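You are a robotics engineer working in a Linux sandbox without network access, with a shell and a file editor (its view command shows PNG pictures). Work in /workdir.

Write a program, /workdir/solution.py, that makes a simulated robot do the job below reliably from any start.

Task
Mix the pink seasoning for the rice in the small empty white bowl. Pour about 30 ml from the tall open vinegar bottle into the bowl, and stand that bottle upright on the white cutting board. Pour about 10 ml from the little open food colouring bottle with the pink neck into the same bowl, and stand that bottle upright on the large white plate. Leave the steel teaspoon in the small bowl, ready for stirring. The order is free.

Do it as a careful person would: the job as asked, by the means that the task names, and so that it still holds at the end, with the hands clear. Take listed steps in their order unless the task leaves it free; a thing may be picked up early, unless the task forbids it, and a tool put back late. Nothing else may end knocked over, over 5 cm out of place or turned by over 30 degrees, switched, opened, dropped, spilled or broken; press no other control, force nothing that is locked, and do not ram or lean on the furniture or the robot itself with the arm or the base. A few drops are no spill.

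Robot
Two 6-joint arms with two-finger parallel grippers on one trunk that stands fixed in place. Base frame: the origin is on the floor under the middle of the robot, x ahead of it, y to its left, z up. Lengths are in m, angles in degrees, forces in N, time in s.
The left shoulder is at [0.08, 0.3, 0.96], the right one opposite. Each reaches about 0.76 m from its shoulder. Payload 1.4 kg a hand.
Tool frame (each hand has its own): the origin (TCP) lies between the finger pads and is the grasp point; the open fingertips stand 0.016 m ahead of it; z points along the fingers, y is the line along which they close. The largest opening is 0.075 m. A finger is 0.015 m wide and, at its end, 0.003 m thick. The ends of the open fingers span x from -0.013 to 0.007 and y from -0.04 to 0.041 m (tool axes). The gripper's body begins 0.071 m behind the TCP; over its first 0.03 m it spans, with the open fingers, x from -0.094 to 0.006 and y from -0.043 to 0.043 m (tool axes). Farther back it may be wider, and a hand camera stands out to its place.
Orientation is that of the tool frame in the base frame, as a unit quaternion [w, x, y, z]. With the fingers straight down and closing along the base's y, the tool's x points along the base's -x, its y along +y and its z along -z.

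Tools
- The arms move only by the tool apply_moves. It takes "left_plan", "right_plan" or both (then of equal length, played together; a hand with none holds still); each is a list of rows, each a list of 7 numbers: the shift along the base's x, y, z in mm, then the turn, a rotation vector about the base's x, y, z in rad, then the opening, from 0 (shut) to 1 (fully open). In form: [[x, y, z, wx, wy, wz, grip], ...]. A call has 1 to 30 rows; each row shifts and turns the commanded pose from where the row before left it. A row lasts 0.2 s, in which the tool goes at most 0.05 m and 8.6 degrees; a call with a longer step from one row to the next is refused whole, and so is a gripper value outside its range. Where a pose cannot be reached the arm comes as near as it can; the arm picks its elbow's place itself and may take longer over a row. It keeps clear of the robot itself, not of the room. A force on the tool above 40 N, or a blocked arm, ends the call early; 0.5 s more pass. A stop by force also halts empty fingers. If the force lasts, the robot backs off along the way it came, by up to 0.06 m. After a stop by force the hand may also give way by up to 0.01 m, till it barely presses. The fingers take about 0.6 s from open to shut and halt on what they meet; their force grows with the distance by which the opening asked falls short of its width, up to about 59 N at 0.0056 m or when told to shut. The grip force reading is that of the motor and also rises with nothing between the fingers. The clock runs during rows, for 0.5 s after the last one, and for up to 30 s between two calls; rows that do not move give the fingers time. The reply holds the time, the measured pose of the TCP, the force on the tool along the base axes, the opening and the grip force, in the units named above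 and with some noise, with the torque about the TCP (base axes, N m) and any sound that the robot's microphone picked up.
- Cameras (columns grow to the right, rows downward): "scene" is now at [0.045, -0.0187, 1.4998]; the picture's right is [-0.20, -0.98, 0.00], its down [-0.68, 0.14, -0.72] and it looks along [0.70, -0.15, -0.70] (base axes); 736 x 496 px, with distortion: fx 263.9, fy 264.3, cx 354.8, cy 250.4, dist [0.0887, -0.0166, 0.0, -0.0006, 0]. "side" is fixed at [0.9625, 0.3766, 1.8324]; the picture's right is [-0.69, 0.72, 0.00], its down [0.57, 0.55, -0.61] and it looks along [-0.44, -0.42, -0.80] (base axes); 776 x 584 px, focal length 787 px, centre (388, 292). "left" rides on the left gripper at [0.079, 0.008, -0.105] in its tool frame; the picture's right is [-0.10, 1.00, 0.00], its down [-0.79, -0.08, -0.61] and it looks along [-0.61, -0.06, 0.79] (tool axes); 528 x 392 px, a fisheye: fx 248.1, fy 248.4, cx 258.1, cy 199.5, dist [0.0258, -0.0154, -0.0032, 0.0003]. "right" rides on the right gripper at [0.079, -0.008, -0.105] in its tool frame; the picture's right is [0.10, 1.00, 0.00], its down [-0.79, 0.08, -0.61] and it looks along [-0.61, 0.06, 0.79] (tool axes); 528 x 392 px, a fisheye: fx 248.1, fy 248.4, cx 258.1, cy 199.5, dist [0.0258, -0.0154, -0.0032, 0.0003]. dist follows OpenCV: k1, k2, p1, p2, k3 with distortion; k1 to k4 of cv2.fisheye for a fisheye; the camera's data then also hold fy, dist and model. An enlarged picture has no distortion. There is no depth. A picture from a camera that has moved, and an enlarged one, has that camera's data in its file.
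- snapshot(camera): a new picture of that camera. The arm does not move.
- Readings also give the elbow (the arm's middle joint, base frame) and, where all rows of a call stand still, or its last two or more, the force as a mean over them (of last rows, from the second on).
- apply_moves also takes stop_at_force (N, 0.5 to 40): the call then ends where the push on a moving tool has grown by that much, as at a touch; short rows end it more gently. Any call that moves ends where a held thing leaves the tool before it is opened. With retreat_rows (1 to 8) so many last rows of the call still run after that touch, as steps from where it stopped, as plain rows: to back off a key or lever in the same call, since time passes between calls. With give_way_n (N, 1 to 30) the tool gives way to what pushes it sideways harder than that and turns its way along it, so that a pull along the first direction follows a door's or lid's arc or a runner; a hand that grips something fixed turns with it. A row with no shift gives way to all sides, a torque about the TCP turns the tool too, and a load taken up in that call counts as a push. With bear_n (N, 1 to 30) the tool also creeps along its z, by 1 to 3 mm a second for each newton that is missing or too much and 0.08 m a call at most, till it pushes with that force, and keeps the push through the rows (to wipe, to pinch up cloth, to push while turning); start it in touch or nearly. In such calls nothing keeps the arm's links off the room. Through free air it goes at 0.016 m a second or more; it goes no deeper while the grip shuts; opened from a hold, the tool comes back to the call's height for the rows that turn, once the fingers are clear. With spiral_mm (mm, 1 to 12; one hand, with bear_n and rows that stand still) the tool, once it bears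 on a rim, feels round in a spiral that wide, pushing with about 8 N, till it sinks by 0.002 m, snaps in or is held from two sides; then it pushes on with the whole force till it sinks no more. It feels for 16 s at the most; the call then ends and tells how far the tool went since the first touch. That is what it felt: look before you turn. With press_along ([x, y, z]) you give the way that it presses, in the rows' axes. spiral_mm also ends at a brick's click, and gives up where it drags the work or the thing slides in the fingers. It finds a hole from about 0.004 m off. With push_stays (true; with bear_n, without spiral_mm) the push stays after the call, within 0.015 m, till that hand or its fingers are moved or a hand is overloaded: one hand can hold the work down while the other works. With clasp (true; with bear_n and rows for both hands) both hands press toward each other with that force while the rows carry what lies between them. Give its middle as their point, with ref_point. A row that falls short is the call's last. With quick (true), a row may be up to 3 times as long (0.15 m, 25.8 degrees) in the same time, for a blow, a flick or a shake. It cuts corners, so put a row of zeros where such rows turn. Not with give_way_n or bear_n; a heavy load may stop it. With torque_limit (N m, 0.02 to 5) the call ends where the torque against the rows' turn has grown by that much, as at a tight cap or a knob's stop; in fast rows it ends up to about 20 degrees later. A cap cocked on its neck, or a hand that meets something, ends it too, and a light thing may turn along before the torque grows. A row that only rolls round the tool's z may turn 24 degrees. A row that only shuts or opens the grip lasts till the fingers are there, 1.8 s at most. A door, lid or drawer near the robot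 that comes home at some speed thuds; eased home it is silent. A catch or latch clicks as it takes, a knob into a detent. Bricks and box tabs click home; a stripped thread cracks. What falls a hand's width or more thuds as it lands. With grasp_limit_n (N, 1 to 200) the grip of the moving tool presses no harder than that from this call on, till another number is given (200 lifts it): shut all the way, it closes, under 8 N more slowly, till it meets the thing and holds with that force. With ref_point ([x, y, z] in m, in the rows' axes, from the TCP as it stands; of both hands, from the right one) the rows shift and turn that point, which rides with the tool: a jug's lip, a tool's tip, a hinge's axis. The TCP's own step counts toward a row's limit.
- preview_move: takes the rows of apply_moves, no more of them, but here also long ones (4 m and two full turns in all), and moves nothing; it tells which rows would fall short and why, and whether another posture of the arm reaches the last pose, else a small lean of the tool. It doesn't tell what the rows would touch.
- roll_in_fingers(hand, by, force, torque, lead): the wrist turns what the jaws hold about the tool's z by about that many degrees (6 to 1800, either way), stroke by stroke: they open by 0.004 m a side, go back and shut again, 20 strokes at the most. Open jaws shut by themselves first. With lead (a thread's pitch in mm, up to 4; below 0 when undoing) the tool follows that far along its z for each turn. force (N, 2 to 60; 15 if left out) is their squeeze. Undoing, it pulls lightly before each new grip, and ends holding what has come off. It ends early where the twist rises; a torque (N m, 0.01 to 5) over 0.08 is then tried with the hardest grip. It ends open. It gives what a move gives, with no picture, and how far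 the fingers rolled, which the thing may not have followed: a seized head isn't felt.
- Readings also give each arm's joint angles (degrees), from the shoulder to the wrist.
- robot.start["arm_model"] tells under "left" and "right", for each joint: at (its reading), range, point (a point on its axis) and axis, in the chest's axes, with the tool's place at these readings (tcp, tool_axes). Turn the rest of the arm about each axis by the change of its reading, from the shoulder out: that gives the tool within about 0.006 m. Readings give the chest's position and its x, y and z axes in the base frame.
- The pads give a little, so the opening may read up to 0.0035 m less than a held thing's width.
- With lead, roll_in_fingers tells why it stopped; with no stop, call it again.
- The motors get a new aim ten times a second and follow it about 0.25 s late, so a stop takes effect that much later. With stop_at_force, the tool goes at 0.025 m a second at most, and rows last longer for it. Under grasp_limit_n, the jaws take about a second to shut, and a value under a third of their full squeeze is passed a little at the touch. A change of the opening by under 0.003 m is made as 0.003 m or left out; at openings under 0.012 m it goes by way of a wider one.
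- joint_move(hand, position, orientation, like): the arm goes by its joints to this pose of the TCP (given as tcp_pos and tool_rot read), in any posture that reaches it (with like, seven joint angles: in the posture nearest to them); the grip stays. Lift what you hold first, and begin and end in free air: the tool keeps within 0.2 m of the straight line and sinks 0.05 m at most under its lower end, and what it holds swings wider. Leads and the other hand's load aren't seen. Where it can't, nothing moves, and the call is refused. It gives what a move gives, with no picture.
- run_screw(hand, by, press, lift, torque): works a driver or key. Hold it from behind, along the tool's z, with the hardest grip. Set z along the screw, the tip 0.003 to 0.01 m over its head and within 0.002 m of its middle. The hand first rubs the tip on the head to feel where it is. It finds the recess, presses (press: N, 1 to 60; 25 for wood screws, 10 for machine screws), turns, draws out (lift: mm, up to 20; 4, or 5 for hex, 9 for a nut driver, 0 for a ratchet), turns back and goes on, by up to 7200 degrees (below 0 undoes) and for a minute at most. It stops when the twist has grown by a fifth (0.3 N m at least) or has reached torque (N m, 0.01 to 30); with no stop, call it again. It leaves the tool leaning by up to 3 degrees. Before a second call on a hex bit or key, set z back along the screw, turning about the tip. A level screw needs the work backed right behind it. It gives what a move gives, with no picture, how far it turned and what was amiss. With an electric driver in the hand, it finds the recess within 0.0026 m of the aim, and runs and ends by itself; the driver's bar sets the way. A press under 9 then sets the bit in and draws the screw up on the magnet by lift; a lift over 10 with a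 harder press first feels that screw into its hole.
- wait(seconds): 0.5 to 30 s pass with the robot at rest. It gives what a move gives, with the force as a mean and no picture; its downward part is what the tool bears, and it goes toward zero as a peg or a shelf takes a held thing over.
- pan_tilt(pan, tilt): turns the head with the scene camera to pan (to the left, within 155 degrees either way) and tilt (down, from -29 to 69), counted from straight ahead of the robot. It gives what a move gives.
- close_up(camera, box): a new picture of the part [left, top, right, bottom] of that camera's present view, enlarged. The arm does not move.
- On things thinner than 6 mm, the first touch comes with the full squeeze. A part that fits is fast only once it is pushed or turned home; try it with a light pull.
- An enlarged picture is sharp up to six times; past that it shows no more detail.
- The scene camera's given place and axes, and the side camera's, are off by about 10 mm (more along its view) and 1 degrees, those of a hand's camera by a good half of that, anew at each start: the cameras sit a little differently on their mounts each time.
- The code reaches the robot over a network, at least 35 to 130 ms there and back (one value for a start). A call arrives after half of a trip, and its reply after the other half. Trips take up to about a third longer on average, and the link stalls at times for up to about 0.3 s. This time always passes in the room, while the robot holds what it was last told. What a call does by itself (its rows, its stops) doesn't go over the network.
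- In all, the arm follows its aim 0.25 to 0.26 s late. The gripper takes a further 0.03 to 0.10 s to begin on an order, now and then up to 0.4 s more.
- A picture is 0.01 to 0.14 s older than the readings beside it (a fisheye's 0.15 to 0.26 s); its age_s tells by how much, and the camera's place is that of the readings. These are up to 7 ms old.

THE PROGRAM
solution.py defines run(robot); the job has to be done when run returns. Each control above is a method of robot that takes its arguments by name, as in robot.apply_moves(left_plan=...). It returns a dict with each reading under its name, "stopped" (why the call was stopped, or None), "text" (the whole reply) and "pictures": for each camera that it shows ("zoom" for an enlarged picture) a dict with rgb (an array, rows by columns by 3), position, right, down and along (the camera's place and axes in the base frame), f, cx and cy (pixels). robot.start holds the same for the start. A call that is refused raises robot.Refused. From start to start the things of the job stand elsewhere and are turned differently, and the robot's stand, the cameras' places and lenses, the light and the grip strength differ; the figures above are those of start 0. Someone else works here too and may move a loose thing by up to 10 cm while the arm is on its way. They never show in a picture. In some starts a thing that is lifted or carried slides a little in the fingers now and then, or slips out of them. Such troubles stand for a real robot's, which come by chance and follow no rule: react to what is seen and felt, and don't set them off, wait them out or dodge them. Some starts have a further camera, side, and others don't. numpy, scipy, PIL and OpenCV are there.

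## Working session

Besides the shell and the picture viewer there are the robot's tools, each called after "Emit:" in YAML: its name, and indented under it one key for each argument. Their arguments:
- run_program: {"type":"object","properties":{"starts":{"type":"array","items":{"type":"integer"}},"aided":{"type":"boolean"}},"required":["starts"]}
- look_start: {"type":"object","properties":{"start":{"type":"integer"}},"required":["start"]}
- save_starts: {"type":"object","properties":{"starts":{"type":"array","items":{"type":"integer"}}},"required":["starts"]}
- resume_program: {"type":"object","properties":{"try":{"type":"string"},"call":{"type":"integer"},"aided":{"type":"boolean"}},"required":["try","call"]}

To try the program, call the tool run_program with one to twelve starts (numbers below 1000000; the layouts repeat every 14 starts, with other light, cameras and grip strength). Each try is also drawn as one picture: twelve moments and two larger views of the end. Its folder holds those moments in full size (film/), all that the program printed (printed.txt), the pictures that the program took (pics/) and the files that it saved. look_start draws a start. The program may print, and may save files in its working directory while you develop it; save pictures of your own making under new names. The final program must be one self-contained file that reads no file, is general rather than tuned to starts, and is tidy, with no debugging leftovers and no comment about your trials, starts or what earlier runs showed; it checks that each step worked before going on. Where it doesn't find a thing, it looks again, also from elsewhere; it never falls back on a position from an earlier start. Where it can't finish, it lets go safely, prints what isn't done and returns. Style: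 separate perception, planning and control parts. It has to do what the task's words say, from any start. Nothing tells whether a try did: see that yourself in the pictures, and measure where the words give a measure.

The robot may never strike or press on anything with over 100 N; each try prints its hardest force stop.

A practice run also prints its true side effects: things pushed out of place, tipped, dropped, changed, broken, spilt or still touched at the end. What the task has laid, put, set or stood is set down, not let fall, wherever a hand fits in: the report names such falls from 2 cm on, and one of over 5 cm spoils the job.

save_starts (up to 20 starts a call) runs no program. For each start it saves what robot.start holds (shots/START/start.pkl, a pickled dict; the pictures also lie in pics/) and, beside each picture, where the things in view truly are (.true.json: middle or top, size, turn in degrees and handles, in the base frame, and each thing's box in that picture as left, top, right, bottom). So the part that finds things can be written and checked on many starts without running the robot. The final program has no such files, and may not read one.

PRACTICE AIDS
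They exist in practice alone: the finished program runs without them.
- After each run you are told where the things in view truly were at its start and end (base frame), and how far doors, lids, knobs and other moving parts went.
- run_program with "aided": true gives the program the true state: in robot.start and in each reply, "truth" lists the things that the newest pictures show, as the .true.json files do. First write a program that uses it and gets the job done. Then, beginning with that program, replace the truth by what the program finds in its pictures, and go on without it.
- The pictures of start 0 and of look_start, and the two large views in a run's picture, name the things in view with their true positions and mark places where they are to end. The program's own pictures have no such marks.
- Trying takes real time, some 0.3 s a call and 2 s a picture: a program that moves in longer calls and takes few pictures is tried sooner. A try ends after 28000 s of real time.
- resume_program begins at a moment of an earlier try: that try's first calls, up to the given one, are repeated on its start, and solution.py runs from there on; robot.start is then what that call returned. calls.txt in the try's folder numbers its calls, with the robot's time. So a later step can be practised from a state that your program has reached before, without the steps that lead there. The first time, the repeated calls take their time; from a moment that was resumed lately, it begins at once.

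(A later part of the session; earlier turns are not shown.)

Emit:
run_program:
  starts: [0,1]
  aided: true

```text
start 0: the program ran to its end; ended at 176 s after 138 calls; force stops 0; side effects: none; picture: runs/012_start0/film.png
truly, at the start (base frame, m): rice vinegar bottle middle [0.629, -0.229, 0.999], turned -92.0 degrees; small rice bowl middle [0.502, -0.042, 0.93], turned 126.0 degrees; board top [0.815, -0.02, 0.911], turned -88.0 degrees; food colouring bottle middle [0.62, -0.039, 0.943], turned -17.0 degrees; serving plate top [0.57, 0.22, 0.906], turned -90.0 degrees; teaspoon middle [0.452, -0.214, 0.907], turned -162.0 degrees; vinegar cap middle [0.55, -0.4, 0.908], turned -90.0 degrees; serving plate middle [0.57, 0.22, 0.91], turned -90.0 degrees; right unit drawer middle [0.627, -0.3, 0.78], slid to 0.0 (shut 0.0, open 0.475); colouring cap middle [0.65, 0.33, 0.908], turned -90.0 degrees; right middle cupboard door middle [0.429, 0.176, 0.51], turned to 0.0 degrees (shut 0.0, open 108.0)
truly, at the end (base frame, m): rice vinegar bottle middle [0.748, -0.126, 1.01], turned -95.0 degrees; small rice bowl middle [0.502, -0.042, 0.93], turned 126.0 degrees; board top [0.815, -0.02, 0.911], turned -89.0 degrees; food colouring bottle middle [0.578, 0.218, 0.949], turned 8.0 degrees; serving plate top [0.57, 0.22, 0.906], turned -90.0 degrees; teaspoon middle [0.543, -0.025, 0.953], turned -147.0 degrees; vinegar cap middle [0.55, -0.4, 0.908], turned -90.0 degrees
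truly, parts that move: right unit drawer slides from 0 (shut) to 475 (open) mm: 0 at the start, 0 to 0 on the way, 0 at the end; right middle cupboard door turns from 0 (shut) to 108 (open) degrees: 0 at the start, 0 to 0 on the way, 0 at the end; lunch box catch turns from 0 (shut) to 100 (open) degrees: 0 at the start, 0 to 0 on the way, 0 at the end; lunch box lid turns from 0 (shut) to 105 (open) degrees: -0 at the start, -0 to -0 on the way, -0 at the end
9 -0.7 -2.5  0. ] ([0.576, 0.218, 0.95], 3, 0.906)
 released [ 2.8 -0.5 -2.3 -0.5 -0.7 -0. ] ([0.578, 0.218, 0.949], 0, 0.906)
vinegar right 3.2123244536505986 True
 st [ 0.4 -3.1  5.6  0.3 -0.3 -0.1]
 settled [-0.4  1.   1.4  0.  -0.1 -0.2]
 st [-4.   1.9 -6.2 -0.5  0.8  0.3]
 settled [ 0.5  1.4  0.7 -0.2 -0.3  0.1]
 st [ 1.2 -0.2  2.5 -0.3 -0.1 -0. ]
 settled [ 1.2 -0.2  2.5 -0.3 -0.1 -0. ]
 grip 0.0551 ([0.63, -0.23, 0.999], 0, 0.9)
 lifted [ 3.7  1.2 -5.7  0.1 -0.1  0.2] 0.0551 ([0.631, -0.23, 1.016], 1, 0.917)
 lifted [ 1.3 -0.2 -1.1  0.   0.  -0. ] 0.0551 ([0.629, -0.23, 1.021], 1, 0.921)
 rest [ 0.3  0.2  3.  -0.2 -0.3  0.1] 0.0549 ([0.523, -0.134, 1.04], 61, 0.956) [ 0.5269 -0.135   1.0321]
 hover [ 0.8 -0.1  2.5 -0.  -0.6 -0.2] ([0.743, -0.125, 1.034], 2, 0.933) [ 0.7485 -0.1224  0.911 ]
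 touch True [ 4.3  0.8 14.3  0.5 -2.3 -0.2] ([0.746, -0.124, 1.011], 3, 0.91)
 unloaded [ 3.6  1.1  0.8  0.5 -1.3 -0.4] ([0.745, -0.124, 1.011], 2, 0.91)
 released [ 3.9  0.2  1.8  0.5 -1.4 -0.3] ([0.748, -0.126, 1.01], 0, 0.911)
spoon right 1.4590631173685182
MOVED spoon
spoon right 5.343321289445397
 touch True [-1.1  0.7 14.7  0.4 -0.8 -0. ] [-0.0011  0.0007  0.0107]
 grip 0.0059 {'name': 'teaspoon', 'centre': [0.475, -0.147, 0.907], 'size': [0.14, 0.029, 0.014], 'yaw': -158.0, 'tilt': 8, 'foot_top_z': [0.898, 0.917], 'handles': [[0.493, -0.139, 0.907]]}
 lifted 0.0059 {'name': 'teaspoon', 'centre': [0.476, -0.146, 0.965], 'size': [0.14, 0.029, 0.014], 'yaw': -158.0, 'tilt': 8, 'foot_top_z': [0.955, 0.974], 'handles': [[0.494, -0.139, 0.964]]}
 over {'name': 'teaspoon', 'centre': [0.54, -0.029, 1.009], 'size': [0.14, 0.029, 0.014], 'yaw': -149.0, 'tilt': 52, 'foot_top_z': [0.949, 1.068], 'handles': [[0.551, -0.023, 1.024]]} [ 0.5296 -0.0263  1.025 ]
 down [ 2.6  3.7 13.6  1.4 -2.3 -0.1] {'name': 'teaspoon', 'centre': [0.544, -0.026, 0.962], 'size': [0.14, 0.029, 0.014], 'yaw': -149.0, 'tilt': 50, 'foot_top_z': [0.903, 1.02], 'handles': [[0.554, -0.019, 0.976]]}
 free {'name': 'teaspoon', 'centre': [0.543, -0.025, 0.953], 'size': [0.14, 0.029, 0.014], 'yaw': -147.0, 'tilt': 40, 'foot_top_z': [0.902, 1.003], 'handles': [[0.556, -0.017, 0.965]]}
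{'name': 'teaspoon', 'centre': [0.543, -0.025, 0.953], 'size': [0.14, 0.029, 0.014], 'yaw': -147.0, 'tilt': 40, 'foot_top_z': [0.902, 1.003], 'handles': [[0.556, -0.017, 0.965]]} {'name': 'small rice bowl', 'centre': [0.502, -0.042, 0.93], 'size': [0.118, 0.115, 0.061], 'yaw': 126.0, 'tilt': 0, 'foot_top_z': [0.9, 0.961]}

start 1: the program ran to its end; ended at 176 s after 140 calls; force stops 0; side effects: none; picture: runs/012_start1/film.png
truly, at the start (base frame, m): rice vinegar bottle middle [0.526, -0.28, 0.999], turned 117.0 degrees; small rice bowl middle [0.552, -0.116, 0.93], turned 173.0 degrees; board top [0.765, -0.07, 0.911], turned -88.0 degrees; food colouring bottle middle [0.42, 0.016, 0.943], turned 169.0 degrees; serving plate top [0.435, 0.205, 0.906], turned 89.0 degrees; teaspoon middle [0.379, -0.257, 0.907], turned 92.0 degrees; serving plate middle [0.435, 0.205, 0.91], turned 89.0 degrees; vinegar cap middle [0.5, -0.45, 0.908], turned -90.0 degrees; right unit drawer middle [0.577, -0.35, 0.78], slid to 0.0 (shut 0.0, open 0.475); colouring cap middle [0.6, 0.28, 0.908], turned -90.0 degrees; left middle cupboard door middle [0.379, 0.574, 0.51], turned to 0.0 degrees (shut 0.0, open 108.0)
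truly, at the end (base frame, m): rice vinegar bottle middle [0.718, -0.169, 1.01], turned 110.0 degrees; small rice bowl middle [0.552, -0.116, 0.93], turned 173.0 degrees; board top [0.765, -0.07, 0.911], turned -89.0 degrees; food colouring bottle middle [0.433, 0.208, 0.949], turned 178.0 degrees; serving plate top [0.435, 0.205, 0.906], turned 89.0 degrees; teaspoon middle [0.589, -0.099, 0.952], turned -161.0 degrees; vinegar cap middle [0.5, -0.45, 0.908], turned -90.0 degrees
truly, parts that move: right unit drawer slides from 0 (shut) to 475 (open) mm: 0 at the start, 0 to 0 on the way, 0 at the end; left middle cupboard door turns from 0 (shut) to 108 (open) degrees: 0 at the start, 0 to 0 on the way, 0 at the end; lunch box catch turns from 0 (shut) to 100 (open) degrees: 0 at the start, 0 to 0 on the way, 0 at the end
 1.4  5.3  4.1  1.2 -0.7  0.5] ([0.432, 0.207, 0.95], 2, 0.906)
 released [ 0.   3.3  1.3  0.6 -0.2  0.3] ([0.433, 0.208, 0.949], 0, 0.906)
vinegar right 2.0469057386867573 True
 st [-0.  -1.3 -5.2 -0.8  0.3 -0.4]
 settled [-0.1  1.1 -2.1 -0.   0.3  0.4]
 st [ 0.  -0.8  3.7 -0.3 -0.7  0.5]
 settled [ 0.6  0.4  0.4 -0.  -0.3  0.2]
 st [-2.4  0.2 -5.9  0.3  1.   0.3]
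 settled [-0.2  0.2 -2.7  0.1  0.2  0. ]
 grip 0.0562 ([0.526, -0.28, 0.999], 0, 0.9)
 lifted [ 3.6  0.1 -5.4  0.2 -0.  -0.2] 0.0562 ([0.529, -0.28, 1.025], 0, 0.926)
 lifted [ 1.1 -0.4  0.1  0.2 -0.  -0.4] 0.0562 ([0.526, -0.279, 1.03], 0, 0.931)
 rest [0.2 0.4 0.8 0.1 0.1 0.1] 0.0562 ([0.551, -0.227, 1.033], 60, 0.948) [ 0.552  -0.2272  1.0321]
 hover [-0.5  0.4 -1.4  0.2 -0.1 -0.1] ([0.711, -0.17, 1.039], 0, 0.94) [ 0.7125 -0.1719  0.911 ]
 touch True [ 3.3  0.8 11.6  0.5 -1.8 -0.1] ([0.715, -0.17, 1.011], 2, 0.911)
 unloaded [ 3.8  0.4  1.8  0.3 -1.2 -0.3] ([0.716, -0.17, 1.011], 1, 0.911)
 released [ 2.7  0.3 -0.3  0.3 -0.6 -0.3] ([0.718, -0.169, 1.01], 0, 0.911)
spoon right 1.7943907944906226
MOVED spoon
spoon right 1.7618169202066856
 touch True [ 2.4  0.3 11.9  0.  -0.6 -0. ] [ 0.0024  0.0003 -0.0001]
 grip 0.0061 {'name': 'teaspoon', 'centre': [0.406, -0.342, 0.907], 'size': [0.14, 0.029, 0.014], 'yaw': 93.0, 'tilt': 4, 'foot_top_z': [0.899, 0.915], 'handles': [[0.407, -0.361, 0.907]]}
 lifted 0.0061 {'name': 'teaspoon', 'centre': [0.413, -0.343, 0.96], 'size': [0.14, 0.029, 0.014], 'yaw': 93.0, 'tilt': 4, 'foot_top_z': [0.952, 0.969], 'handles': [[0.414, -0.363, 0.96]]}
 over {'name': 'teaspoon', 'centre': [0.577, -0.104, 1.029], 'size': [0.14, 0.029, 0.014], 'yaw': -161.0, 'tilt': 51, 'foot_top_z': [0.97, 1.088], 'handles': [[0.589, -0.1, 1.044]]} [ 0.5813 -0.1038  1.025 ]
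 down [ 1.8  0.6  0.5 -0.1 -0.1 -0.2] {'name': 'teaspoon', 'centre': [0.579, -0.103, 0.966], 'size': [0.14, 0.029, 0.014], 'yaw': -161.0, 'tilt': 51, 'foot_top_z': [0.906, 1.025], 'handles': [[0.591, -0.099, 0.98]]}
 free {'name': 'teaspoon', 'centre': [0.589, -0.099, 0.952], 'size': [0.14, 0.029, 0.014], 'yaw': -161.0, 'tilt': 38, 'foot_top_z': [0.902, 1.001], 'handles': [[0.604, -0.094, 0.963]]}
{'name': 'teaspoon', 'centre': [0.589, -0.099, 0.952], 'size': [0.14, 0.029, 0.014], 'yaw': -161.0, 'tilt': 38, 'foot_top_z': [0.902, 1.001], 'handles': [[0.604, -0.094, 0.963]]} {'name': 'small rice bowl', 'centre': [0.552, -0.116, 0.93], 'size': [0.118, 0.115, 0.061], 'yaw': 173.0, 'tilt': 0, 'foot_top_z': [0.9, 0.961]}
```

```bash
cd /workdir; cat runs/012_start0/printed.txt | cut -c1-220 | head -40; ls runs/012_start0/pics | head -80 | tr '\n' ' '; du -sh runs/012_start0; df -h /workdir | tail -1
```

```text
colouring left 4.8777136804209675 True
 st [-1.5  3.4  0.6 -0.   0.4  0.5]
 settled [-0.6  1.  -1.1  0.1  0.4  0. ]
 st [-2.4  1.3  0.9  0.2  0.5 -0.6]
 settled [-2.4  1.3  0.9  0.2  0.5 -0.6]
 st [ 0.1 -0.9  4.8 -0.2 -0.7 -0.8]
 settled [ 0.4 -0.6  1.9  0.1 -0.3 -0.1]
 grip 0.0306 ([0.619, -0.041, 0.943], 3, 0.9)
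 lifted [ 3.8 -2.   0.8 -0.1 -0.4  0.2] 0.0306 ([0.622, -0.043, 0.973], 3, 0.929)
 lifted [-0.   1.8 -4.7  0.4  0.6  0.1] 0.0306 ([0.617, -0.041, 0.966], 3, 0.923)
 rest [ 2.1 -0.9 -0.5 -0.2 -0.5 -0.1] 0.0306 ([0.535, -0.001, 1.019], 63, 0.982) [0.5343 0.0053 1.0197]
 hover [ 2.7 -0.7 -0.4 -0.3 -0.8 -0.1] ([0.57, 0.219, 0.982], 1, 0.938) [0.57  0.22  0.906]
 touch True [ 8.1 -2.  12.7 -0.7 -2.7 -0.2] ([0.576, 0.218, 0.95], 3, 0.906)
 unloaded [ 7.9 -1.2  3.9 -0.7 -2.5  0. ] ([0.576, 0.218, 0.95], 3, 0.906)
 released [ 2.8 -0.5 -2.3 -0.5 -0.7 -0. ] ([0.578, 0.218, 0.949], 0, 0.906)
vinegar right 3.2123244536505986 True
 st [ 0.4 -3.1  5.6  0.3 -0.3 -0.1]
 settled [-0.4  1.   1.4  0.  -0.1 -0.2]
 st [-4.   1.9 -6.2 -0.5  0.8  0.3]
 settled [ 0.5  1.4  0.7 -0.2 -0.3  0.1]
 st [ 1.2 -0.2  2.5 -0.3 -0.1 -0. ]
 settled [ 1.2 -0.2  2.5 -0.3 -0.1 -0. ]
 grip 0.0551 ([0.63, -0.23, 0.999], 0, 0.9)
 lifted [ 3.7  1.2 -5.7  0.1 -0.1  0.2] 0.0551 ([0.631, -0.23, 1.016], 1, 0.917)
 lifted [ 1.3 -0.2 -1.1  0.   0.  -0. ] 0.0551 ([0.629, -0.23, 1.021], 1, 0.921)
 rest [ 0.3  0.2  3.  -0.2 -0.3  0.1] 0.0549 ([0.523, -0.134, 1.04], 61, 0.956) [ 0.5269 -0.135   1.0321]
 hover [ 0.8 -0.1  2.5 -0.  -0.6 -0.2] ([0.743, -0.125, 1.034], 2, 0.933) [ 0.7485 -0.1224  0.911 ]
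 touch True [ 4.3  0.8 14.3  0.5 -2.3 -0.2] ([0.746, -0.124, 1.011], 3, 0.91)
 unloaded [ 3.6  1.1  0.8  0.5 -1.3 -0.4] ([0.745, -0.124, 1.011], 2, 0.91)
 released [ 3.9  0.2  1.8  0.5 -1.4 -0.3] ([0.748, -0.126, 1.01], 0, 0.911)
spoon right 1.4590631173685182
MOVED spoon
spoon right 5.343321289445397
 touch True [-1.1  0.7 14.7  0.4 -0.8 -0. ] [-0.0011  0.0007  0.0107]
 grip 0.0059 {'name': 'teaspoon', 'centre': [0.475, -0.147, 0.907], 'size': [0.14, 0.029, 0.014], 'yaw': -158.0, 'tilt': 8, 'foot_top_z': [0.898, 0.917], 'handles': [[0.493, -0.139, 0.907]]}
 lifted 0.0059 {'name': 'teaspoon', 'centre': [0.476, -0.146, 0.965], 'size': [0.14, 0.029, 0.014], 'yaw': -158.0, 'tilt': 8, 'foot_top_z': [0.955, 0.974], 'handles': [[0.494, -0.139, 0.964]]}
 over {'name': 'teaspoon', 'centre': [0.54, -0.029, 1.009], 'size': [0.14, 0.029, 0.014], 'yaw': -149.0, 'tilt': 52, 'foot_top_z': [0.949, 1.068], 'handles': [[0.551, -0.023, 1.024]]} [ 0.5296 -0.0263  1.025 ]
 down [ 2.6  3.7 13.6  1.4 -2.3 -0.1] {'name': 'teaspoon', 'centre': [0.544, -0.026, 0.962], 'size': [0.14, 0.029, 0.014], 'yaw': -149.0, 'tilt': 50, 'foot_top_z': [0.903, 1.02], 'handles': [[0.554, -0.019, 0.976]]}
 free {'name': 'teaspoon', 'centre': [0.543, -0.025, 0.953], 'size': [0.14, 0.029, 0.014], 'yaw': -147.0, 'tilt': 40, 'foot_top_z': [0.902, 1.003], 'handles': [[0.556, -0.017, 0.965]]}
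{'name': 'teaspoon', 'centre': [0.543, -0.025, 0.953], 'size': [0.14, 0.029, 0.014], 'yaw': -147.0, 'tilt': 40, 'foot_top_z': [0.902, 1.003], 'handles': [[0.556, -0.017, 0.965]]} {'name': 'small rice bowl', 'centre': [0.
000_left.json 000_left.png 000_right.json 000_right.png 000_scene.json 000_scene.png 000_side.json 000_side.png 008_scene.json 008_scene.png 009_zoom.json 009_zoom.png 010_zoom.json 010_zoom.png 012_left.json 012_left.png 013_zoom.json 013_zoom.png 016_zoom.json 016_zoom.png 018_right.json 018_right.png 019_zoom.json 019_zoom.png 023_zoom.json 023_zoom.png 029_zoom.json 029_zoom.png 030_zoom.json 030_zoom.png 031_zoom.json 031_zoom.png 033_zoom.json 033_zoom.png 037_left.json 037_left.png 040_left.json 040_left.png 046_left.json 046_left.png 051_left.json 051_left.png 052_zoom.json 052_zoom.png 056_zoom.json 056_zoom.png 057_zoom.json 057_zoom.png 058_left.json 058_left.png 066_left.json 066_left.png 070_zoom.json 070_zoom.png 071_zoom.json 071_zoom.png 078_zoom.json 078_zoom.png 079_zoom.json 079_zoom.png 080_zoom.json 080_zoom.png 083_right.json 083_right.png 086_right.json 086_right.png 089_right.json 089_right.png 094_right.json 094_right.png 099_right.json 099_right.png 100_zoom.json 100_zoom.png 106_zoom.json 106_zoom.png 107_zoom.json 107_zoom.png 108_right.json 108_right.png 71M	runs/012_start0
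/dev/vda        252G  2.4G   79G   3% /
```

View /workdir/runs/012_start0/film.png

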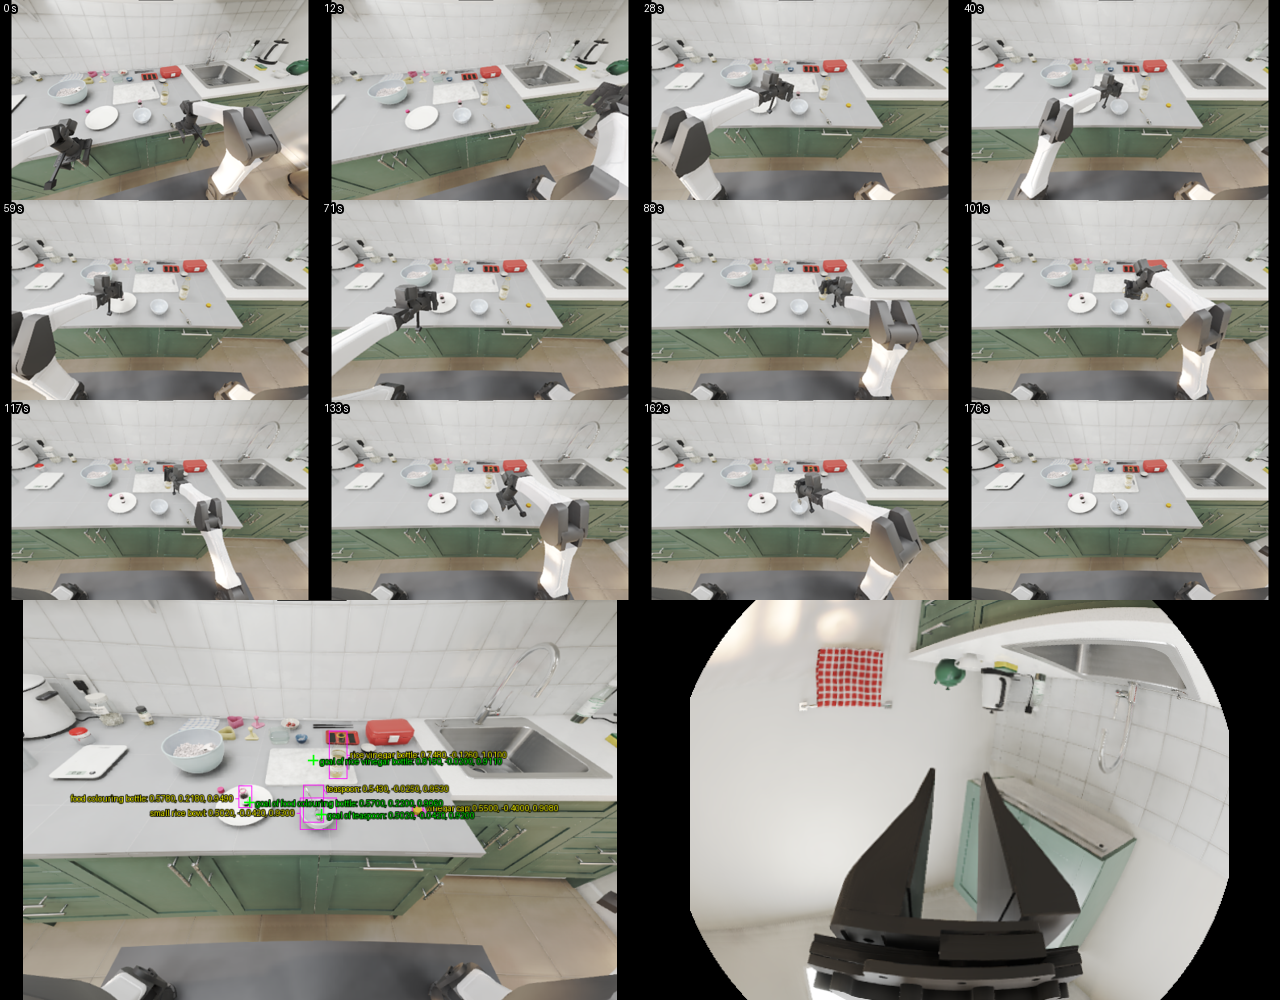

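Emit:
run_program:
  starts: [2,3,4,5,6,7,8,9,10,11,12,13]
  aided: true

```text
start 2: the program ran to its end; ended at 167 s after 131 calls; force stops 0; side effects: none; picture: runs/013_start2/film.png
truly, at the start (base frame, m): rice vinegar bottle middle [0.568, -0.224, 0.999], turned -75.0 degrees; small rice bowl middle [0.529, -0.008, 0.93], turned -125.0 degrees; board top [0.765, 0.03, 0.911], turned -88.0 degrees; food colouring bottle middle [0.482, 0.126, 0.943], turned 71.0 degrees; serving plate top [0.52, 0.27, 0.906], turned -90.0 degrees; teaspoon middle [0.372, 0.066, 0.907], turned -75.0 degrees; serving plate middle [0.52, 0.27, 0.91], turned -90.0 degrees; vinegar cap middle [0.5, -0.35, 0.908], turned -90.0 degrees; right unit drawer middle [0.577, -0.25, 0.78], slid to 0.0 (shut 0.0, open 0.475); colouring cap middle [0.6, 0.38, 0.908], turned -90.0 degrees; right middle cupboard door middle [0.379, 0.226, 0.51], turned to 0.0 degrees (shut 0.0, open 108.0)
truly, at the end (base frame, m): rice vinegar bottle middle [0.721, -0.074, 1.01], turned -60.0 degrees; small rice bowl middle [0.529, -0.008, 0.93], turned -125.0 degrees; board top [0.765, 0.03, 0.911], turned -89.0 degrees; food colouring bottle middle [0.521, 0.268, 0.949], turned 112.0 degrees; serving plate top [0.52, 0.27, 0.906], turned -90.0 degrees; teaspoon middle [0.559, 0.024, 0.953], turned -134.0 degrees
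truly, parts that move: right unit drawer slides from 0 (shut) to 475 (open) mm: 0 at the start, 0 to 0 on the way, 0 at the end; right middle cupboard door turns from 0 (shut) to 108 (open) degrees: 0 at the start, 0 to 0 on the way, 0 at the end; lunch box catch turns from 0 (shut) to 100 (open) degrees: 0 at the start, 0 to 0 on the way, 0 at the end; lunch box lid turns from 0 (shut) to 105 (open) degrees: -0 at the start, -0 to -0 on the way, -0 at the end
3] ([0.521, 0.27, 0.95], 3, 0.906)
 unloaded [ 5.9  0.4  4.3 -0.4 -1.9  0.4] ([0.521, 0.27, 0.95], 3, 0.906)
 released [ 1.2  0.7 -0.5 -0.2 -0.2  0.4] ([0.521, 0.268, 0.949], 0, 0.906)
vinegar right 2.1565319529081495 True
 st [-1.  -1.3  3.3  0.1 -0.2 -0.1]
 settled [-0.4 -0.5  1.2  0.2 -0.2  0. ]
 st [-3.5 -0.1 -5.7 -0.1  0.8 -0.1]
 settled [ 1.1  1.  -0.3  0.1  0.1 -0.1]
 st [-0.7  1.   0.3  0.   0.3 -0.2]
 settled [-0.7  1.   0.3  0.   0.3 -0.2]
 grip 0.0561 ([0.568, -0.222, 0.999], 1, 0.9)
 lifted [ 4.1  1.3 -2.3  0.1 -0.3 -0.1] 0.0564 ([0.571, -0.221, 1.023], 1, 0.923)
 lifted [ 0.6  0.8  2.9  0.2 -0.2  0.3] 0.0564 ([0.568, -0.222, 1.028], 1, 0.928)
 rest [ 1.   0.4 -1.4  0.1 -0.  -0.2] 0.0564 ([0.553, -0.113, 1.029], 61, 0.946) [ 0.5539 -0.116   1.0321]
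 hover [ 1.5 -1.1 -2.2 -0.2 -0.1 -0.2] ([0.714, -0.073, 1.032], 2, 0.932) [ 0.7125 -0.0719  0.911 ]
 touch True [ 6.1  0.8 13.9  0.7 -2.6 -0.1] ([0.719, -0.071, 1.011], 2, 0.91)
 unloaded [ 5.7 -0.   1.8  0.5 -1.4 -0.4] ([0.719, -0.072, 1.011], 2, 0.911)
 released [ 5.7 -0.7  2.5  0.5 -1.4 -0.5] ([0.721, -0.073, 1.01], 0, 0.911)
spoon right 2.6239094480283045
 touch True [ 0.1  0.3 14.4  0.7 -0.2  0. ] [0.0001 0.0003 0.0064]
 grip 0.0062 {'name': 'teaspoon', 'centre': [0.37, 0.069, 0.907], 'size': [0.14, 0.029, 0.014], 'yaw': -74.0, 'tilt': 8, 'foot_top_z': [0.898, 0.917], 'handles': [[0.364, 0.088, 0.907]]}
 lifted 0.0062 {'name': 'teaspoon', 'centre': [0.37, 0.069, 0.971], 'size': [0.14, 0.029, 0.014], 'yaw': -74.0, 'tilt': 8, 'foot_top_z': [0.962, 0.98], 'handles': [[0.365, 0.088, 0.971]]}
 over {'name': 'teaspoon', 'centre': [0.552, 0.018, 1.022], 'size': [0.14, 0.029, 0.014], 'yaw': -134.0, 'tilt': 51, 'foot_top_z': [0.963, 1.082], 'handles': [[0.561, 0.027, 1.037]]} [0.5515 0.0145 1.025 ]
 down [ 1.6  0.4  3.5  0.1 -0.7 -0.1] {'name': 'teaspoon', 'centre': [0.554, 0.018, 0.962], 'size': [0.14, 0.029, 0.014], 'yaw': -134.0, 'tilt': 51, 'foot_top_z': [0.902, 1.022], 'handles': [[0.562, 0.027, 0.977]]}
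 free {'name': 'teaspoon', 'centre': [0.559, 0.024, 0.953], 'size': [0.14, 0.029, 0.014], 'yaw': -134.0, 'tilt': 39, 'foot_top_z': [0.903, 1.003], 'handles': [[0.57, 0.034, 0.965]]}
{'name': 'teaspoon', 'centre': [0.559, 0.024, 0.953], 'size': [0.14, 0.029, 0.014], 'yaw': -134.0, 'tilt': 39, 'foot_top_z': [0.903, 1.003], 'handles': [[0.57, 0.034, 0.965]]} {'name': 'small rice bowl', 'centre': [0.529, -0.008, 0.93], 'size': [0.118, 0.115, 0.061], 'yaw': -125.0, 'tilt': 0, 'foot_top_z': [0.9, 0.961]}

start 3: the program ran to its end; ended at 182 s after 136 calls; force stops 0; side effects: none; picture: runs/013_start3/film.png
truly, at the start (base frame, m): rice vinegar bottle middle [0.547, -0.33, 0.999], turned -12.0 degrees; small rice bowl middle [0.524, -0.128, 0.93], turned 158.0 degrees; board top [0.765, -0.02, 0.911], turned -88.0 degrees; food colouring bottle middle [0.546, 0.04, 0.943], turned -7.0 degrees; serving plate top [0.445, 0.232, 0.906], turned 112.0 degrees; teaspoon middle [0.418, -0.164, 0.907], turned -89.0 degrees; serving plate middle [0.445, 0.232, 0.91], turned 112.0 degrees; vinegar cap middle [0.5, -0.4, 0.908], turned -90.0 degrees; right unit drawer middle [0.577, -0.3, 0.78], slid to 0.0 (shut 0.0, open 0.475); colouring cap middle [0.6, 0.33, 0.908], turned -90.0 degrees; right middle cupboard door middle [0.379, 0.176, 0.51], turned to 0.0 degrees (shut 0.0, open 108.0)
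truly, at the end (base frame, m): rice vinegar bottle middle [0.722, -0.12, 1.01], turned 24.0 degrees; small rice bowl middle [0.524, -0.128, 0.93], turned 158.0 degrees; board top [0.765, -0.02, 0.911], turned -88.0 degrees; food colouring bottle middle [0.444, 0.226, 0.949], turned 26.0 degrees; serving plate top [0.445, 0.232, 0.906], turned 112.0 degrees; teaspoon middle [0.559, -0.127, 0.95], turned -162.0 degrees; vinegar cap middle [0.5, -0.4, 0.908], turned -90.0 degrees
truly, parts that move: right unit drawer slides from 0 (shut) to 475 (open) mm: 0 at the start, 0 to 0 on the way, 0 at the end; right middle cupboard door turns from 0 (shut) to 108 (open) degrees: 0 at the start, 0 to 0 on the way, 0 at the end; lunch box catch turns from 0 (shut) to 100 (open) degrees: 0 at the start, 0 to 0 on the way, 0 at the end
44, 0.224, 0.95], 3, 0.906)
 unloaded [ 2.7  3.9  4.   1.1 -1.1 -0. ] ([0.443, 0.223, 0.95], 3, 0.906)
 released [ 4.3  3.8  5.2  1.4 -1.2 -0.1] ([0.444, 0.226, 0.949], 0, 0.906)
vinegar right 2.2939863551456705 True
 st [-1.7 -0.1 -6.9  0.1 -2.  -0.2]
 settled [ 0.1  0.5 -0.6 -0.1 -0.5  0.1]
 st [-1.7  0.8 -3.1 -0.2  0.8  0.4]
 settled [ 0.4 -0.2  0.1 -0.3 -0.   0.2]
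 st [-0.9 -0.7  0.9 -0.4 -0.2  0.1]
 settled [-0.9 -0.7  0.9 -0.4 -0.2  0.1]
 grip 0.0559 ([0.547, -0.332, 0.999], 1, 0.9)
 lifted [ 3.6 -1.  -3.9 -0.3 -0.2 -0.2] 0.0559 ([0.55, -0.332, 1.021], 2, 0.921)
 lifted [ 1.4 -0.1  0.5  0.1 -0.3  0.2] 0.0559 ([0.548, -0.33, 1.025], 2, 0.925)
 rest [ 0.9  0.9 -1.3  0.  -0.1  0.2] 0.0559 ([0.534, -0.222, 1.028], 58, 0.941) [ 0.5366 -0.2234  1.0321]
 hover [ 0.4 -0.1 -1.4 -0.3 -0.2  0.2] ([0.713, -0.127, 1.034], 3, 0.933) [ 0.7125 -0.1219  0.911 ]
 touch True [ 7.5  1.4 14.   0.3 -3.2  0.3] ([0.72, -0.125, 1.011], 4, 0.91)
 unloaded [ 7.1  1.4  2.  -0.  -2.  -0.2] ([0.72, -0.125, 1.011], 3, 0.91)
 released [ 7.3  0.1  2.6 -0.2 -2.  -0.4] ([0.722, -0.119, 1.01], 0, 0.911)
spoon right 2.956429852920014
 touch True [ 0.5  0.5 13.1  0.4 -0.5 -0.1] [0.0005 0.0005 0.0051]
 grip 0.0018 {'name': 'teaspoon', 'centre': [0.402, -0.165, 0.911], 'size': [0.14, 0.029, 0.014], 'yaw': -82.0, 'tilt': 93, 'foot_top_z': [0.89, 0.931], 'handles': [[0.4, -0.145, 0.909]]}
 lifted 0.0017 {'name': 'teaspoon', 'centre': [0.413, -0.163, 0.959], 'size': [0.14, 0.029, 0.014], 'yaw': -82.0, 'tilt': 95, 'foot_top_z': [0.938, 0.981], 'handles': [[0.411, -0.144, 0.957]]}
 over {'name': 'teaspoon', 'centre': [0.558, -0.129, 1.018], 'size': [0.14, 0.029, 0.014], 'yaw': -162.0, 'tilt': 101, 'foot_top_z': [0.96, 1.077], 'handles': [[0.571, -0.125, 1.032]]} [ 0.5555 -0.1239  1.025 ]
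 down [ 0.2  1.1  0.   0.2 -0.  -0.1] {'name': 'teaspoon', 'centre': [0.558, -0.127, 0.96], 'size': [0.14, 0.029, 0.014], 'yaw': -162.0, 'tilt': 101, 'foot_top_z': [0.901, 1.019], 'handles': [[0.572, -0.123, 0.973]]}
 free {'name': 'teaspoon', 'centre': [0.559, -0.127, 0.95], 'size': [0.14, 0.029, 0.014], 'yaw': -162.0, 'tilt': 38, 'foot_top_z': [0.9, 0.999], 'handles': [[0.574, -0.122, 0.961]]}
{'name': 'teaspoon', 'centre': [0.559, -0.127, 0.95], 'size': [0.14, 0.029, 0.014], 'yaw': -162.0, 'tilt': 38, 'foot_top_z': [0.9, 0.999], 'handles': [[0.574, -0.122, 0.961]]} {'name': 'small rice bowl', 'centre': [0.524, -0.128, 0.93], 'size': [0.118, 0.115, 0.061], 'yaw': 158.0, 'tilt': 0, 'foot_top_z': [0.9, 0.961]}

start 4: the program ran to its end; ended at 168 s after 139 calls; force stops 0; side effects: vinegar tipped; spilled 138 ml or g; something was spilt; picture: runs/013_start4/film.png
truly, at the start (base frame, m): rice vinegar bottle middle [0.692, -0.32, 0.999], turned 90.0 degrees; small rice bowl middle [0.57, -0.035, 0.93], turned 4.0 degrees; board top [0.815, -0.02, 0.911], turned -88.0 degrees; food colouring bottle middle [0.425, 0.054, 0.943], turned 75.0 degrees; serving plate top [0.487, 0.273, 0.906], turned -20.0 degrees; teaspoon middle [0.507, -0.195, 0.907], turned -1.0 degrees; serving plate middle [0.487, 0.273, 0.91], turned -20.0 degrees; vinegar cap middle [0.55, -0.4, 0.908], turned -90.0 degrees; right unit drawer middle [0.627, -0.3, 0.78], slid to 0.0 (shut 0.0, open 0.475); colouring cap middle [0.65, 0.33, 0.908], turned -90.0 degrees; right middle cupboard door middle [0.429, 0.176, 0.51], turned to 0.0 degrees (shut 0.0, open 108.0)
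truly, at the end (base frame, m): rice vinegar bottle middle [0.647, -0.101, 0.932], turned 67.0 degrees; small rice bowl middle [0.57, -0.035, 0.93], turned 4.0 degrees; board top [0.815, -0.02, 0.911], turned -88.0 degrees; food colouring bottle middle [0.487, 0.272, 0.949], turned 104.0 degrees; serving plate top [0.487, 0.273, 0.906], turned -20.0 degrees; teaspoon middle [0.582, -0.067, 0.949], turned 102.0 degrees
truly, parts that move: right unit drawer slides from 0 (shut) to 475 (open) mm: 0 at the start, 0 to 0 on the way, 0 at the end; right middle cupboard door turns from 0 (shut) to 108 (open) degrees: 0 at the start, 0 to 0 on the way, 0 at the end; lunch box catch turns from 0 (shut) to 100 (open) degrees: 0 at the start, 0 to 0 on the way, 0 at the end; lunch box lid turns from 0 (shut) to 105 (open) degrees: -0 at the start, -0 to -0 on the way, -0 at the end
 0.274, 0.95], 3, 0.906)
 unloaded [ 6.1 -0.2  4.2 -0.5 -1.9  0.2] ([0.486, 0.274, 0.95], 3, 0.906)
 released [ 1.1  0.3 -1.  -0.4 -0.2  0.3] ([0.487, 0.272, 0.949], 0, 0.906)
vinegar right 3.4150893680396868 True
 st [-1.4 -1.9  4.7  0.2 -0.4  0.1]
 settled [-0.1  0.4  1.8  0.1 -0.2  0.3]
 st [-3.4  3.2 -5.   0.2  0.8  0. ]
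 settled [ 0.9  0.6  2.6 -0.1 -0.4 -0.1]
 st [ 0.1 -0.   0.3  0.  -0.1 -0.2]
 settled [ 0.1 -0.   0.3  0.  -0.1 -0.2]
 grip 0.0568 ([0.692, -0.32, 0.999], 0, 0.9)
 lifted [ 5.4 -0.1 -7.  -0.2 -0.3  0. ] 0.0568 ([0.697, -0.321, 1.019], 0, 0.92)
 lifted [ 0.  -0.2  3.9  0.2 -0.1 -0.1] 0.0568 ([0.692, -0.321, 1.03], 1, 0.931)
 rest [-0.6  0.2 -3.4 -0.3  0.4  0.3] 0.0568 ([0.589, -0.141, 1.024], 49, 0.928) [ 0.5799 -0.143   1.0321]
 hover [ 1.3 -0.6 -1.4 -0.2 -0.5 -0.3] ([0.756, -0.117, 1.037], 17, 0.933) [ 0.7485 -0.1224  0.911 ]
 touch True [ 4.2 -0.3 14.7  0.1 -1.9 -0.3] ([0.759, -0.117, 1.011], 19, 0.907)
 unloaded [ 4.5 -0.3  2.   0.2 -1.5 -0.5] ([0.76, -0.117, 1.011], 19, 0.908)
 released [ 4.4 -0.3  0.7  0.1 -1.3 -0.4] ([0.745, -0.115, 1.009], 27, 0.905)
spoon right 3.051507754275004
 touch True [-1.8  1.  13.9  0.  -0.9  0.2] [-0.0018  0.001  -0.0021]
 grip 0.0064 {'name': 'teaspoon', 'centre': [0.507, -0.19, 0.907], 'size': [0.14, 0.029, 0.014], 'yaw': 1.0, 'tilt': 10, 'foot_top_z': [0.897, 0.917], 'handles': [[0.488, -0.191, 0.907]]}
 lifted 0.0064 {'name': 'teaspoon', 'centre': [0.504, -0.191, 0.964], 'size': [0.14, 0.029, 0.014], 'yaw': 1.0, 'tilt': 11, 'foot_top_z': [0.952, 0.976], 'handles': [[0.485, -0.192, 0.965]]}
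 over {'name': 'teaspoon', 'centre': [0.579, -0.054, 1.035], 'size': [0.14, 0.029, 0.014], 'yaw': 98.0, 'tilt': 72, 'foot_top_z': [0.969, 1.101], 'handles': [[0.581, -0.065, 1.051]]} [ 0.5788 -0.0653  1.0251]
 down [-0.6 -1.7  0.9 -0.4  0.4 -0. ] {'name': 'teaspoon', 'centre': [0.577, -0.058, 0.971], 'size': [0.14, 0.029, 0.014], 'yaw': 99.0, 'tilt': 71, 'foot_top_z': [0.904, 1.037], 'handles': [[0.579, -0.069, 0.987]]}
 free {'name': 'teaspoon', 'centre': [0.582, -0.067, 0.949], 'size': [0.14, 0.029, 0.014], 'yaw': 102.0, 'tilt': 35, 'foot_top_z': [0.903, 0.995], 'handles': [[0.585, -0.083, 0.96]]}
{'name': 'teaspoon', 'centre': [0.582, -0.067, 0.949], 'size': [0.14, 0.029, 0.014], 'yaw': 102.0, 'tilt': 35, 'foot_top_z': [0.903, 0.995], 'handles': [[0.585, -0.083, 0.96]]} {'name': 'small rice bowl', 'centre': [0.57, -0.035, 0.93], 'size': [0.118, 0.115, 0.061], 'yaw': 4.0, 'tilt': 0, 'foot_top_z': [0.9, 0.961]}

start 5: the program ran to its end; ended at 170 s after 128 calls; force stops 0; side effects: none; picture: runs/013_start5/film.png
truly, at the start (base frame, m): rice vinegar bottle middle [0.44, -0.271, 0.999], turned 11.0 degrees; small rice bowl middle [0.537, -0.008, 0.93], turned -87.0 degrees; board top [0.765, 0.03, 0.911], turned -88.0 degrees; food colouring bottle middle [0.579, 0.129, 0.943], turned 61.0 degrees; serving plate top [0.52, 0.27, 0.906], turned -90.0 degrees; teaspoon middle [0.393, -0.082, 0.907], turned -143.0 degrees; vinegar cap middle [0.5, -0.35, 0.908], turned -90.0 degrees; serving plate middle [0.52, 0.27, 0.91], turned -90.0 degrees; colouring cap middle [0.6, 0.38, 0.908], turned -90.0 degrees; right unit drawer middle [0.577, -0.25, 0.78], slid to 0.0 (shut 0.0, open 0.475); right middle cupboard door middle [0.379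, 0.226, 0.51], turned to 0.0 degrees (shut 0.0, open 108.0)
truly, at the end (base frame, m): rice vinegar bottle middle [0.735, -0.064, 1.01], turned 37.0 degrees; small rice bowl middle [0.537, -0.008, 0.93], turned -87.0 degrees; board top [0.765, 0.03, 0.911], turned -89.0 degrees; food colouring bottle middle [0.516, 0.271, 0.949], turned 74.0 degrees; serving plate top [0.52, 0.27, 0.906], turned -90.0 degrees; teaspoon middle [0.572, 0.015, 0.952], turned -145.0 degrees
truly, parts that move: right unit drawer slides from 0 (shut) to 475 (open) mm: 0 at the start, 0 to 0 on the way, 0 at the end; right middle cupboard door turns from 0 (shut) to 108 (open) degrees: 0 at the start, 0 to 0 on the way, 0 at the end; lunch box catch turns from 0 (shut) to 100 (open) degrees: 0 at the start, 0 to 0 on the way, 0 at the end
0.516, 0.271, 0.95], 2, 0.906)
 unloaded [ 3.5 -0.2  4.2 -0.2 -1.6  0. ] ([0.515, 0.271, 0.95], 2, 0.906)
 released [ 0.9  0.1  1.3 -0.2 -0.6  0. ] ([0.516, 0.271, 0.949], 0, 0.906)
vinegar right 2.270659256734911 True
 st [-1.   0.3  1.1 -0.2  0.4  0.1]
 settled [-1.   0.3  1.1 -0.2  0.4  0.1]
 st [ 0.1 -0.9  1.7  0.3  0.1 -0.2]
 settled [ 0.1 -0.9  1.7  0.3  0.1 -0.2]
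 st [-3.6 -0.4 -4.5  0.2  1.  -0.1]
 settled [ 1.  -0.1  2.1  0.  -0.5  0.3]
 grip 0.0564 ([0.44, -0.27, 0.999], 0, 0.9)
 lifted [ 4.   0.6  1.5 -0.1 -0.9  0.1] 0.0562 ([0.442, -0.271, 1.026], 1, 0.927)
 lifted [-0.4  0.   1.  -0.1 -0.   0.1] 0.0562 ([0.438, -0.271, 1.026], 1, 0.926)
 rest [-0.3 -0.3  1.6  0.  -0.1  0.1] 0.0556 ([0.563, -0.118, 1.03], 55, 0.941) [ 0.5619 -0.116   1.0321]
 hover [-0.7  0.5 -0.3 -0.4  0.   0.5] ([0.712, -0.069, 1.032], 8, 0.929) [ 0.7125 -0.0719  0.911 ]
 touch True [ 3.7  1.8 13.3  0.2 -1.8  0.4] ([0.716, -0.068, 1.012], 10, 0.908)
 unloaded [ 4.8  1.9  2.   0.3 -1.3  0.4] ([0.718, -0.068, 1.012], 10, 0.908)
 released [ 3.5  0.8 -2.   0.1 -0.4  0. ] ([0.735, -0.064, 1.01], 0, 0.911)
spoon right 1.653922671325482
 touch True [ 1.   2.2 14.6  0.3 -0.7  0.2] [0.001  0.0022 0.0026]
 grip 0.0065 {'name': 'teaspoon', 'centre': [0.39, -0.078, 0.907], 'size': [0.14, 0.029, 0.014], 'yaw': -140.0, 'tilt': 6, 'foot_top_z': [0.899, 0.916], 'handles': [[0.405, -0.065, 0.907]]}
 lifted 0.0065 {'name': 'teaspoon', 'centre': [0.389, -0.081, 0.962], 'size': [0.14, 0.029, 0.014], 'yaw': -140.0, 'tilt': 6, 'foot_top_z': [0.951, 0.972], 'handles': [[0.404, -0.068, 0.961]]}
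 over {'name': 'teaspoon', 'centre': [0.561, 0.01, 1.02], 'size': [0.14, 0.029, 0.014], 'yaw': -145.0, 'tilt': 54, 'foot_top_z': [0.958, 1.081], 'handles': [[0.571, 0.017, 1.035]]} [0.5645 0.0079 1.025 ]
 down [ 1.3  1.4  6.7  0.6 -0.9 -0. ] {'name': 'teaspoon', 'centre': [0.565, 0.01, 0.964], 'size': [0.14, 0.029, 0.014], 'yaw': -146.0, 'tilt': 54, 'foot_top_z': [0.903, 1.026], 'handles': [[0.575, 0.017, 0.98]]}
 free {'name': 'teaspoon', 'centre': [0.572, 0.015, 0.952], 'size': [0.14, 0.029, 0.014], 'yaw': -145.0, 'tilt': 39, 'foot_top_z': [0.903, 1.002], 'handles': [[0.584, 0.024, 0.964]]}
{'name': 'teaspoon', 'centre': [0.572, 0.015, 0.952], 'size': [0.14, 0.029, 0.014], 'yaw': -145.0, 'tilt': 39, 'foot_top_z': [0.903, 1.002], 'handles': [[0.584, 0.024, 0.964]]} {'name': 'small rice bowl', 'centre': [0.537, -0.008, 0.93], 'size': [0.118, 0.115, 0.061], 'yaw': -87.0, 'tilt': 0, 'foot_top_z': [0.9, 0.961]}

start 6: the program crashed; ended at 135 s after 107 calls; force stops 0; side effects: serving plate was pushed out of place; picture: runs/013_start6/film.png
truly, at the start (base frame, m): rice vinegar bottle middle [0.582, -0.207, 0.999], turned -82.0 degrees; small rice bowl middle [0.521, -0.063, 0.93], turned 21.0 degrees; board top [0.765, 0.03, 0.911], turned -88.0 degrees; food colouring bottle middle [0.563, 0.077, 0.943], turned -152.0 degrees; serving plate top [0.428, 0.366, 0.906], turned 75.0 degrees; teaspoon middle [0.385, 0.074, 0.907], turned 97.0 degrees; vinegar cap middle [0.5, -0.35, 0.908], turned -90.0 degrees; serving plate middle [0.428, 0.366, 0.91], turned 75.0 degrees; right unit drawer middle [0.577, -0.25, 0.78], slid to 0.0 (shut 0.0, open 0.475); colouring cap middle [0.6, 0.38, 0.908], turned -90.0 degrees
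truly, at the end (base frame, m): rice vinegar bottle middle [0.722, -0.075, 1.01], turned -62.0 degrees; small rice bowl middle [0.521, -0.063, 0.93], turned 21.0 degrees; board top [0.765, 0.03, 0.911], turned -89.0 degrees; food colouring bottle middle [0.495, 0.242, 0.949], turned -116.0 degrees; serving plate top [0.497, 0.243, 0.906], turned 67.0 degrees; teaspoon middle [0.447, 0.0, 0.907], turned 113.0 degrees; vinegar cap middle [0.5, -0.35, 0.908], turned -90.0 degrees
truly, parts that move: right unit drawer slides from 0 (shut) to 475 (open) mm: 0 at the start, 0 to 0 on the way, 0 at the end; right middle cupboard door turns from 0 (shut) to 108 (open) degrees: 0 at the start, 0 to 0 on the way, 0 at the end; lunch box catch turns from 0 (shut) to 100 (open) degrees: 0 at the start, 0 to 0 on the way, 0 at the end; lunch box lid turns from 0 (shut) to 105 (open) degrees: -0 at the start, -0 to -0 on the way, -0 at the end
2.6   3.8]
 settled [ -9.8  -8.7 -12.4  -1.2   3.   -1.2]
 st [-11.1  -2.6  -6.7  -1.1   2.4  -1. ]
 settled [ 1.1 -1.3  0.2  0.  -0.3  0.1]
 st [ 0.8  0.3  2.5  0.4 -0.5 -0.2]
 settled [ 0.8  0.3  2.5  0.4 -0.5 -0.2]
 grip 0.0309 ([0.565, 0.078, 0.943], 2, 0.9)
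 lifted [ 4.  -2.  -7.1  0.1 -0.5 -0.1] 0.0309 ([0.567, 0.078, 0.963], 2, 0.919)
 lifted [ 1.5 -0.2 -1.2  0.3 -0.2 -0. ] 0.0309 ([0.564, 0.079, 0.968], 2, 0.925)
 rest [ 1.9 -0.8  2.2 -0.4 -0.4  0.1] 0.0309 ([0.555, -0.019, 1.016], 58, 0.975) [ 0.5573 -0.0202  1.0197]
 hover [ 0.6  0.5 -2.8 -0.1 -0.1  0. ] ([0.489, 0.245, 0.975], 3, 0.931) [0.489 0.243 0.906]
 touch True [ 6.  -0.9 13.6 -0.4 -2.2  0.1] ([0.495, 0.243, 0.95], 4, 0.906)
 unloaded [ 5.2 -0.7  4.3 -0.3 -1.4  0.1] ([0.494, 0.244, 0.95], 3, 0.906)
 released [ 1.4 -0.2  0.3 -0.1  0.   0.3] ([0.495, 0.242, 0.949], 0, 0.906)
vinegar right 2.5921920203296667 True
 st [ 0.4 -1.3  4.3  0.1 -0.3 -0.3]
 settled [ 0.4 -0.1  0.1  0.1 -0.1 -0.2]
 st [-3.8 -0.3 -8.4 -0.1  1.1  0.4]
 settled [-0.6  1.1 -0.5 -0.1 -0.2 -0.1]
 st [-1.1  0.7  1.6 -0.1 -0.2 -0.1]
 settled [-1.1  0.7  1.6 -0.1 -0.2 -0.1]
 grip 0.0558 ([0.581, -0.206, 1.0], 2, 0.9)
 lifted [ 2.8  1.6 -4.7  0.1  0.1 -0. ] 0.0558 ([0.585, -0.206, 1.02], 3, 0.92)
 lifted [ 0.9  1.5  0.7  0.  -0.1  0.1] 0.0558 ([0.583, -0.206, 1.026], 3, 0.925)
 rest [ 0.1  0.7 -0.3  0.4  0.2  0.3] 0.0558 ([0.533, -0.169, 1.031], 61, 0.947) [ 0.5336 -0.1734  1.0321]
 hover [ 0.4  0.6 -3.   0.1 -0.  -0.2] ([0.715, -0.073, 1.031], 2, 0.931) [ 0.7125 -0.0719  0.911 ]
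 touch True [ 2.3  0.7 13.9  0.6 -2.  -0.1] ([0.718, -0.072, 1.011], 3, 0.91)
 unloaded [ 2.5  1.4  1.5  0.7 -1.5  0. ] ([0.718, -0.072, 1.011], 3, 0.91)
 released [ 1.   1.1 -8.   0.2  0.5  0.2] ([0.722, -0.075, 1.01], 0, 0.911)
spoon left 1.5687981544649263
MOVED spoon
Traceback (most recent call last):
  File "solution.py", line 745, in run
    try: ds(L)
         ~~^^^
  File "solution.py", line 799, in ds
    c,ld,h=min(((*P(h).take_spoon(),h) for h in HANDS),key=lambda o:o[0]); a=A[h]; sp=world(L.T)['spoon']; tool=ld.tool_for(sp); print('spoon',h,c)
                                                                                                                ^^^^^^^^^^^
AttributeError: 'NoneType' object has no attribute 'tool_for'

start 7: the program ran to its end; ended at 167 s after 132 calls; force stops 0; side effects: none; picture: runs/013_start7/film.png
truly, at the start (base frame, m): rice vinegar bottle middle [0.687, -0.268, 0.999], turned 53.0 degrees; small rice bowl middle [0.563, -0.138, 0.93], turned 70.0 degrees; board top [0.815, -0.02, 0.911], turned -88.0 degrees; food colouring bottle middle [0.648, 0.002, 0.943], turned -78.0 degrees; serving plate top [0.488, 0.258, 0.906], turned 174.0 degrees; teaspoon middle [0.414, -0.032, 0.907], turned -98.0 degrees; serving plate middle [0.488, 0.258, 0.91], turned 174.0 degrees; vinegar cap middle [0.55, -0.4, 0.908], turned -90.0 degrees; right unit drawer middle [0.627, -0.3, 0.78], slid to 0.0 (shut 0.0, open 0.475); colouring cap middle [0.65, 0.33, 0.908], turned -90.0 degrees; right middle cupboard door middle [0.429, 0.176, 0.51], turned to 0.0 degrees (shut 0.0, open 108.0)
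truly, at the end (base frame, m): rice vinegar bottle middle [0.75, -0.134, 1.01], turned 78.0 degrees; small rice bowl middle [0.563, -0.138, 0.93], turned 70.0 degrees; board top [0.815, -0.02, 0.911], turned -88.0 degrees; food colouring bottle middle [0.479, 0.236, 0.949], turned -44.0 degrees; serving plate top [0.488, 0.258, 0.906], turned 174.0 degrees; teaspoon middle [0.596, -0.126, 0.949], turned -175.0 degrees; vinegar cap middle [0.55, -0.4, 0.908], turned -90.0 degrees
truly, parts that move: right unit drawer slides from 0 (shut) to 475 (open) mm: 0 at the start, 0 to 0 on the way, 0 at the end; right middle cupboard door turns from 0 (shut) to 108 (open) degrees: 0 at the start, 0 to 0 on the way, 0 at the end; lunch box catch turns from 0 (shut) to 100 (open) degrees: 0 at the start, 0 to 0 on the way, 0 at the end; lunch box lid turns from 0 (shut) to 105 (open) degrees: -0 at the start, -0 to -0 on the way, -0 at the end
, 0.906)
 unloaded [ 2.2  3.   3.7  1.4 -1.   0.6] ([0.478, 0.235, 0.95], 2, 0.906)
 released [-0.4 -0.2 -5.8 -0.3  0.3  0.5] ([0.479, 0.236, 0.949], 0, 0.906)
vinegar right 4.951100597882396 True
 st [ -2.2  -2.3 -11.2  -0.1   1.1  -0.1]
 settled [ 1.5  0.5  0.7 -0.1 -0.2  0.1]
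 st [-0.5 -0.  -0.1 -0.2  0.2  0.2]
 settled [-0.5 -0.  -0.1 -0.2  0.2  0.2]
 st [ 0.4  0.7  2.9 -0.3 -0.2  0.3]
 settled [ 1.  -0.4  3.7  0.1 -0.4 -0. ]
 grip 0.055 ([0.687, -0.268, 0.999], 0, 0.9)
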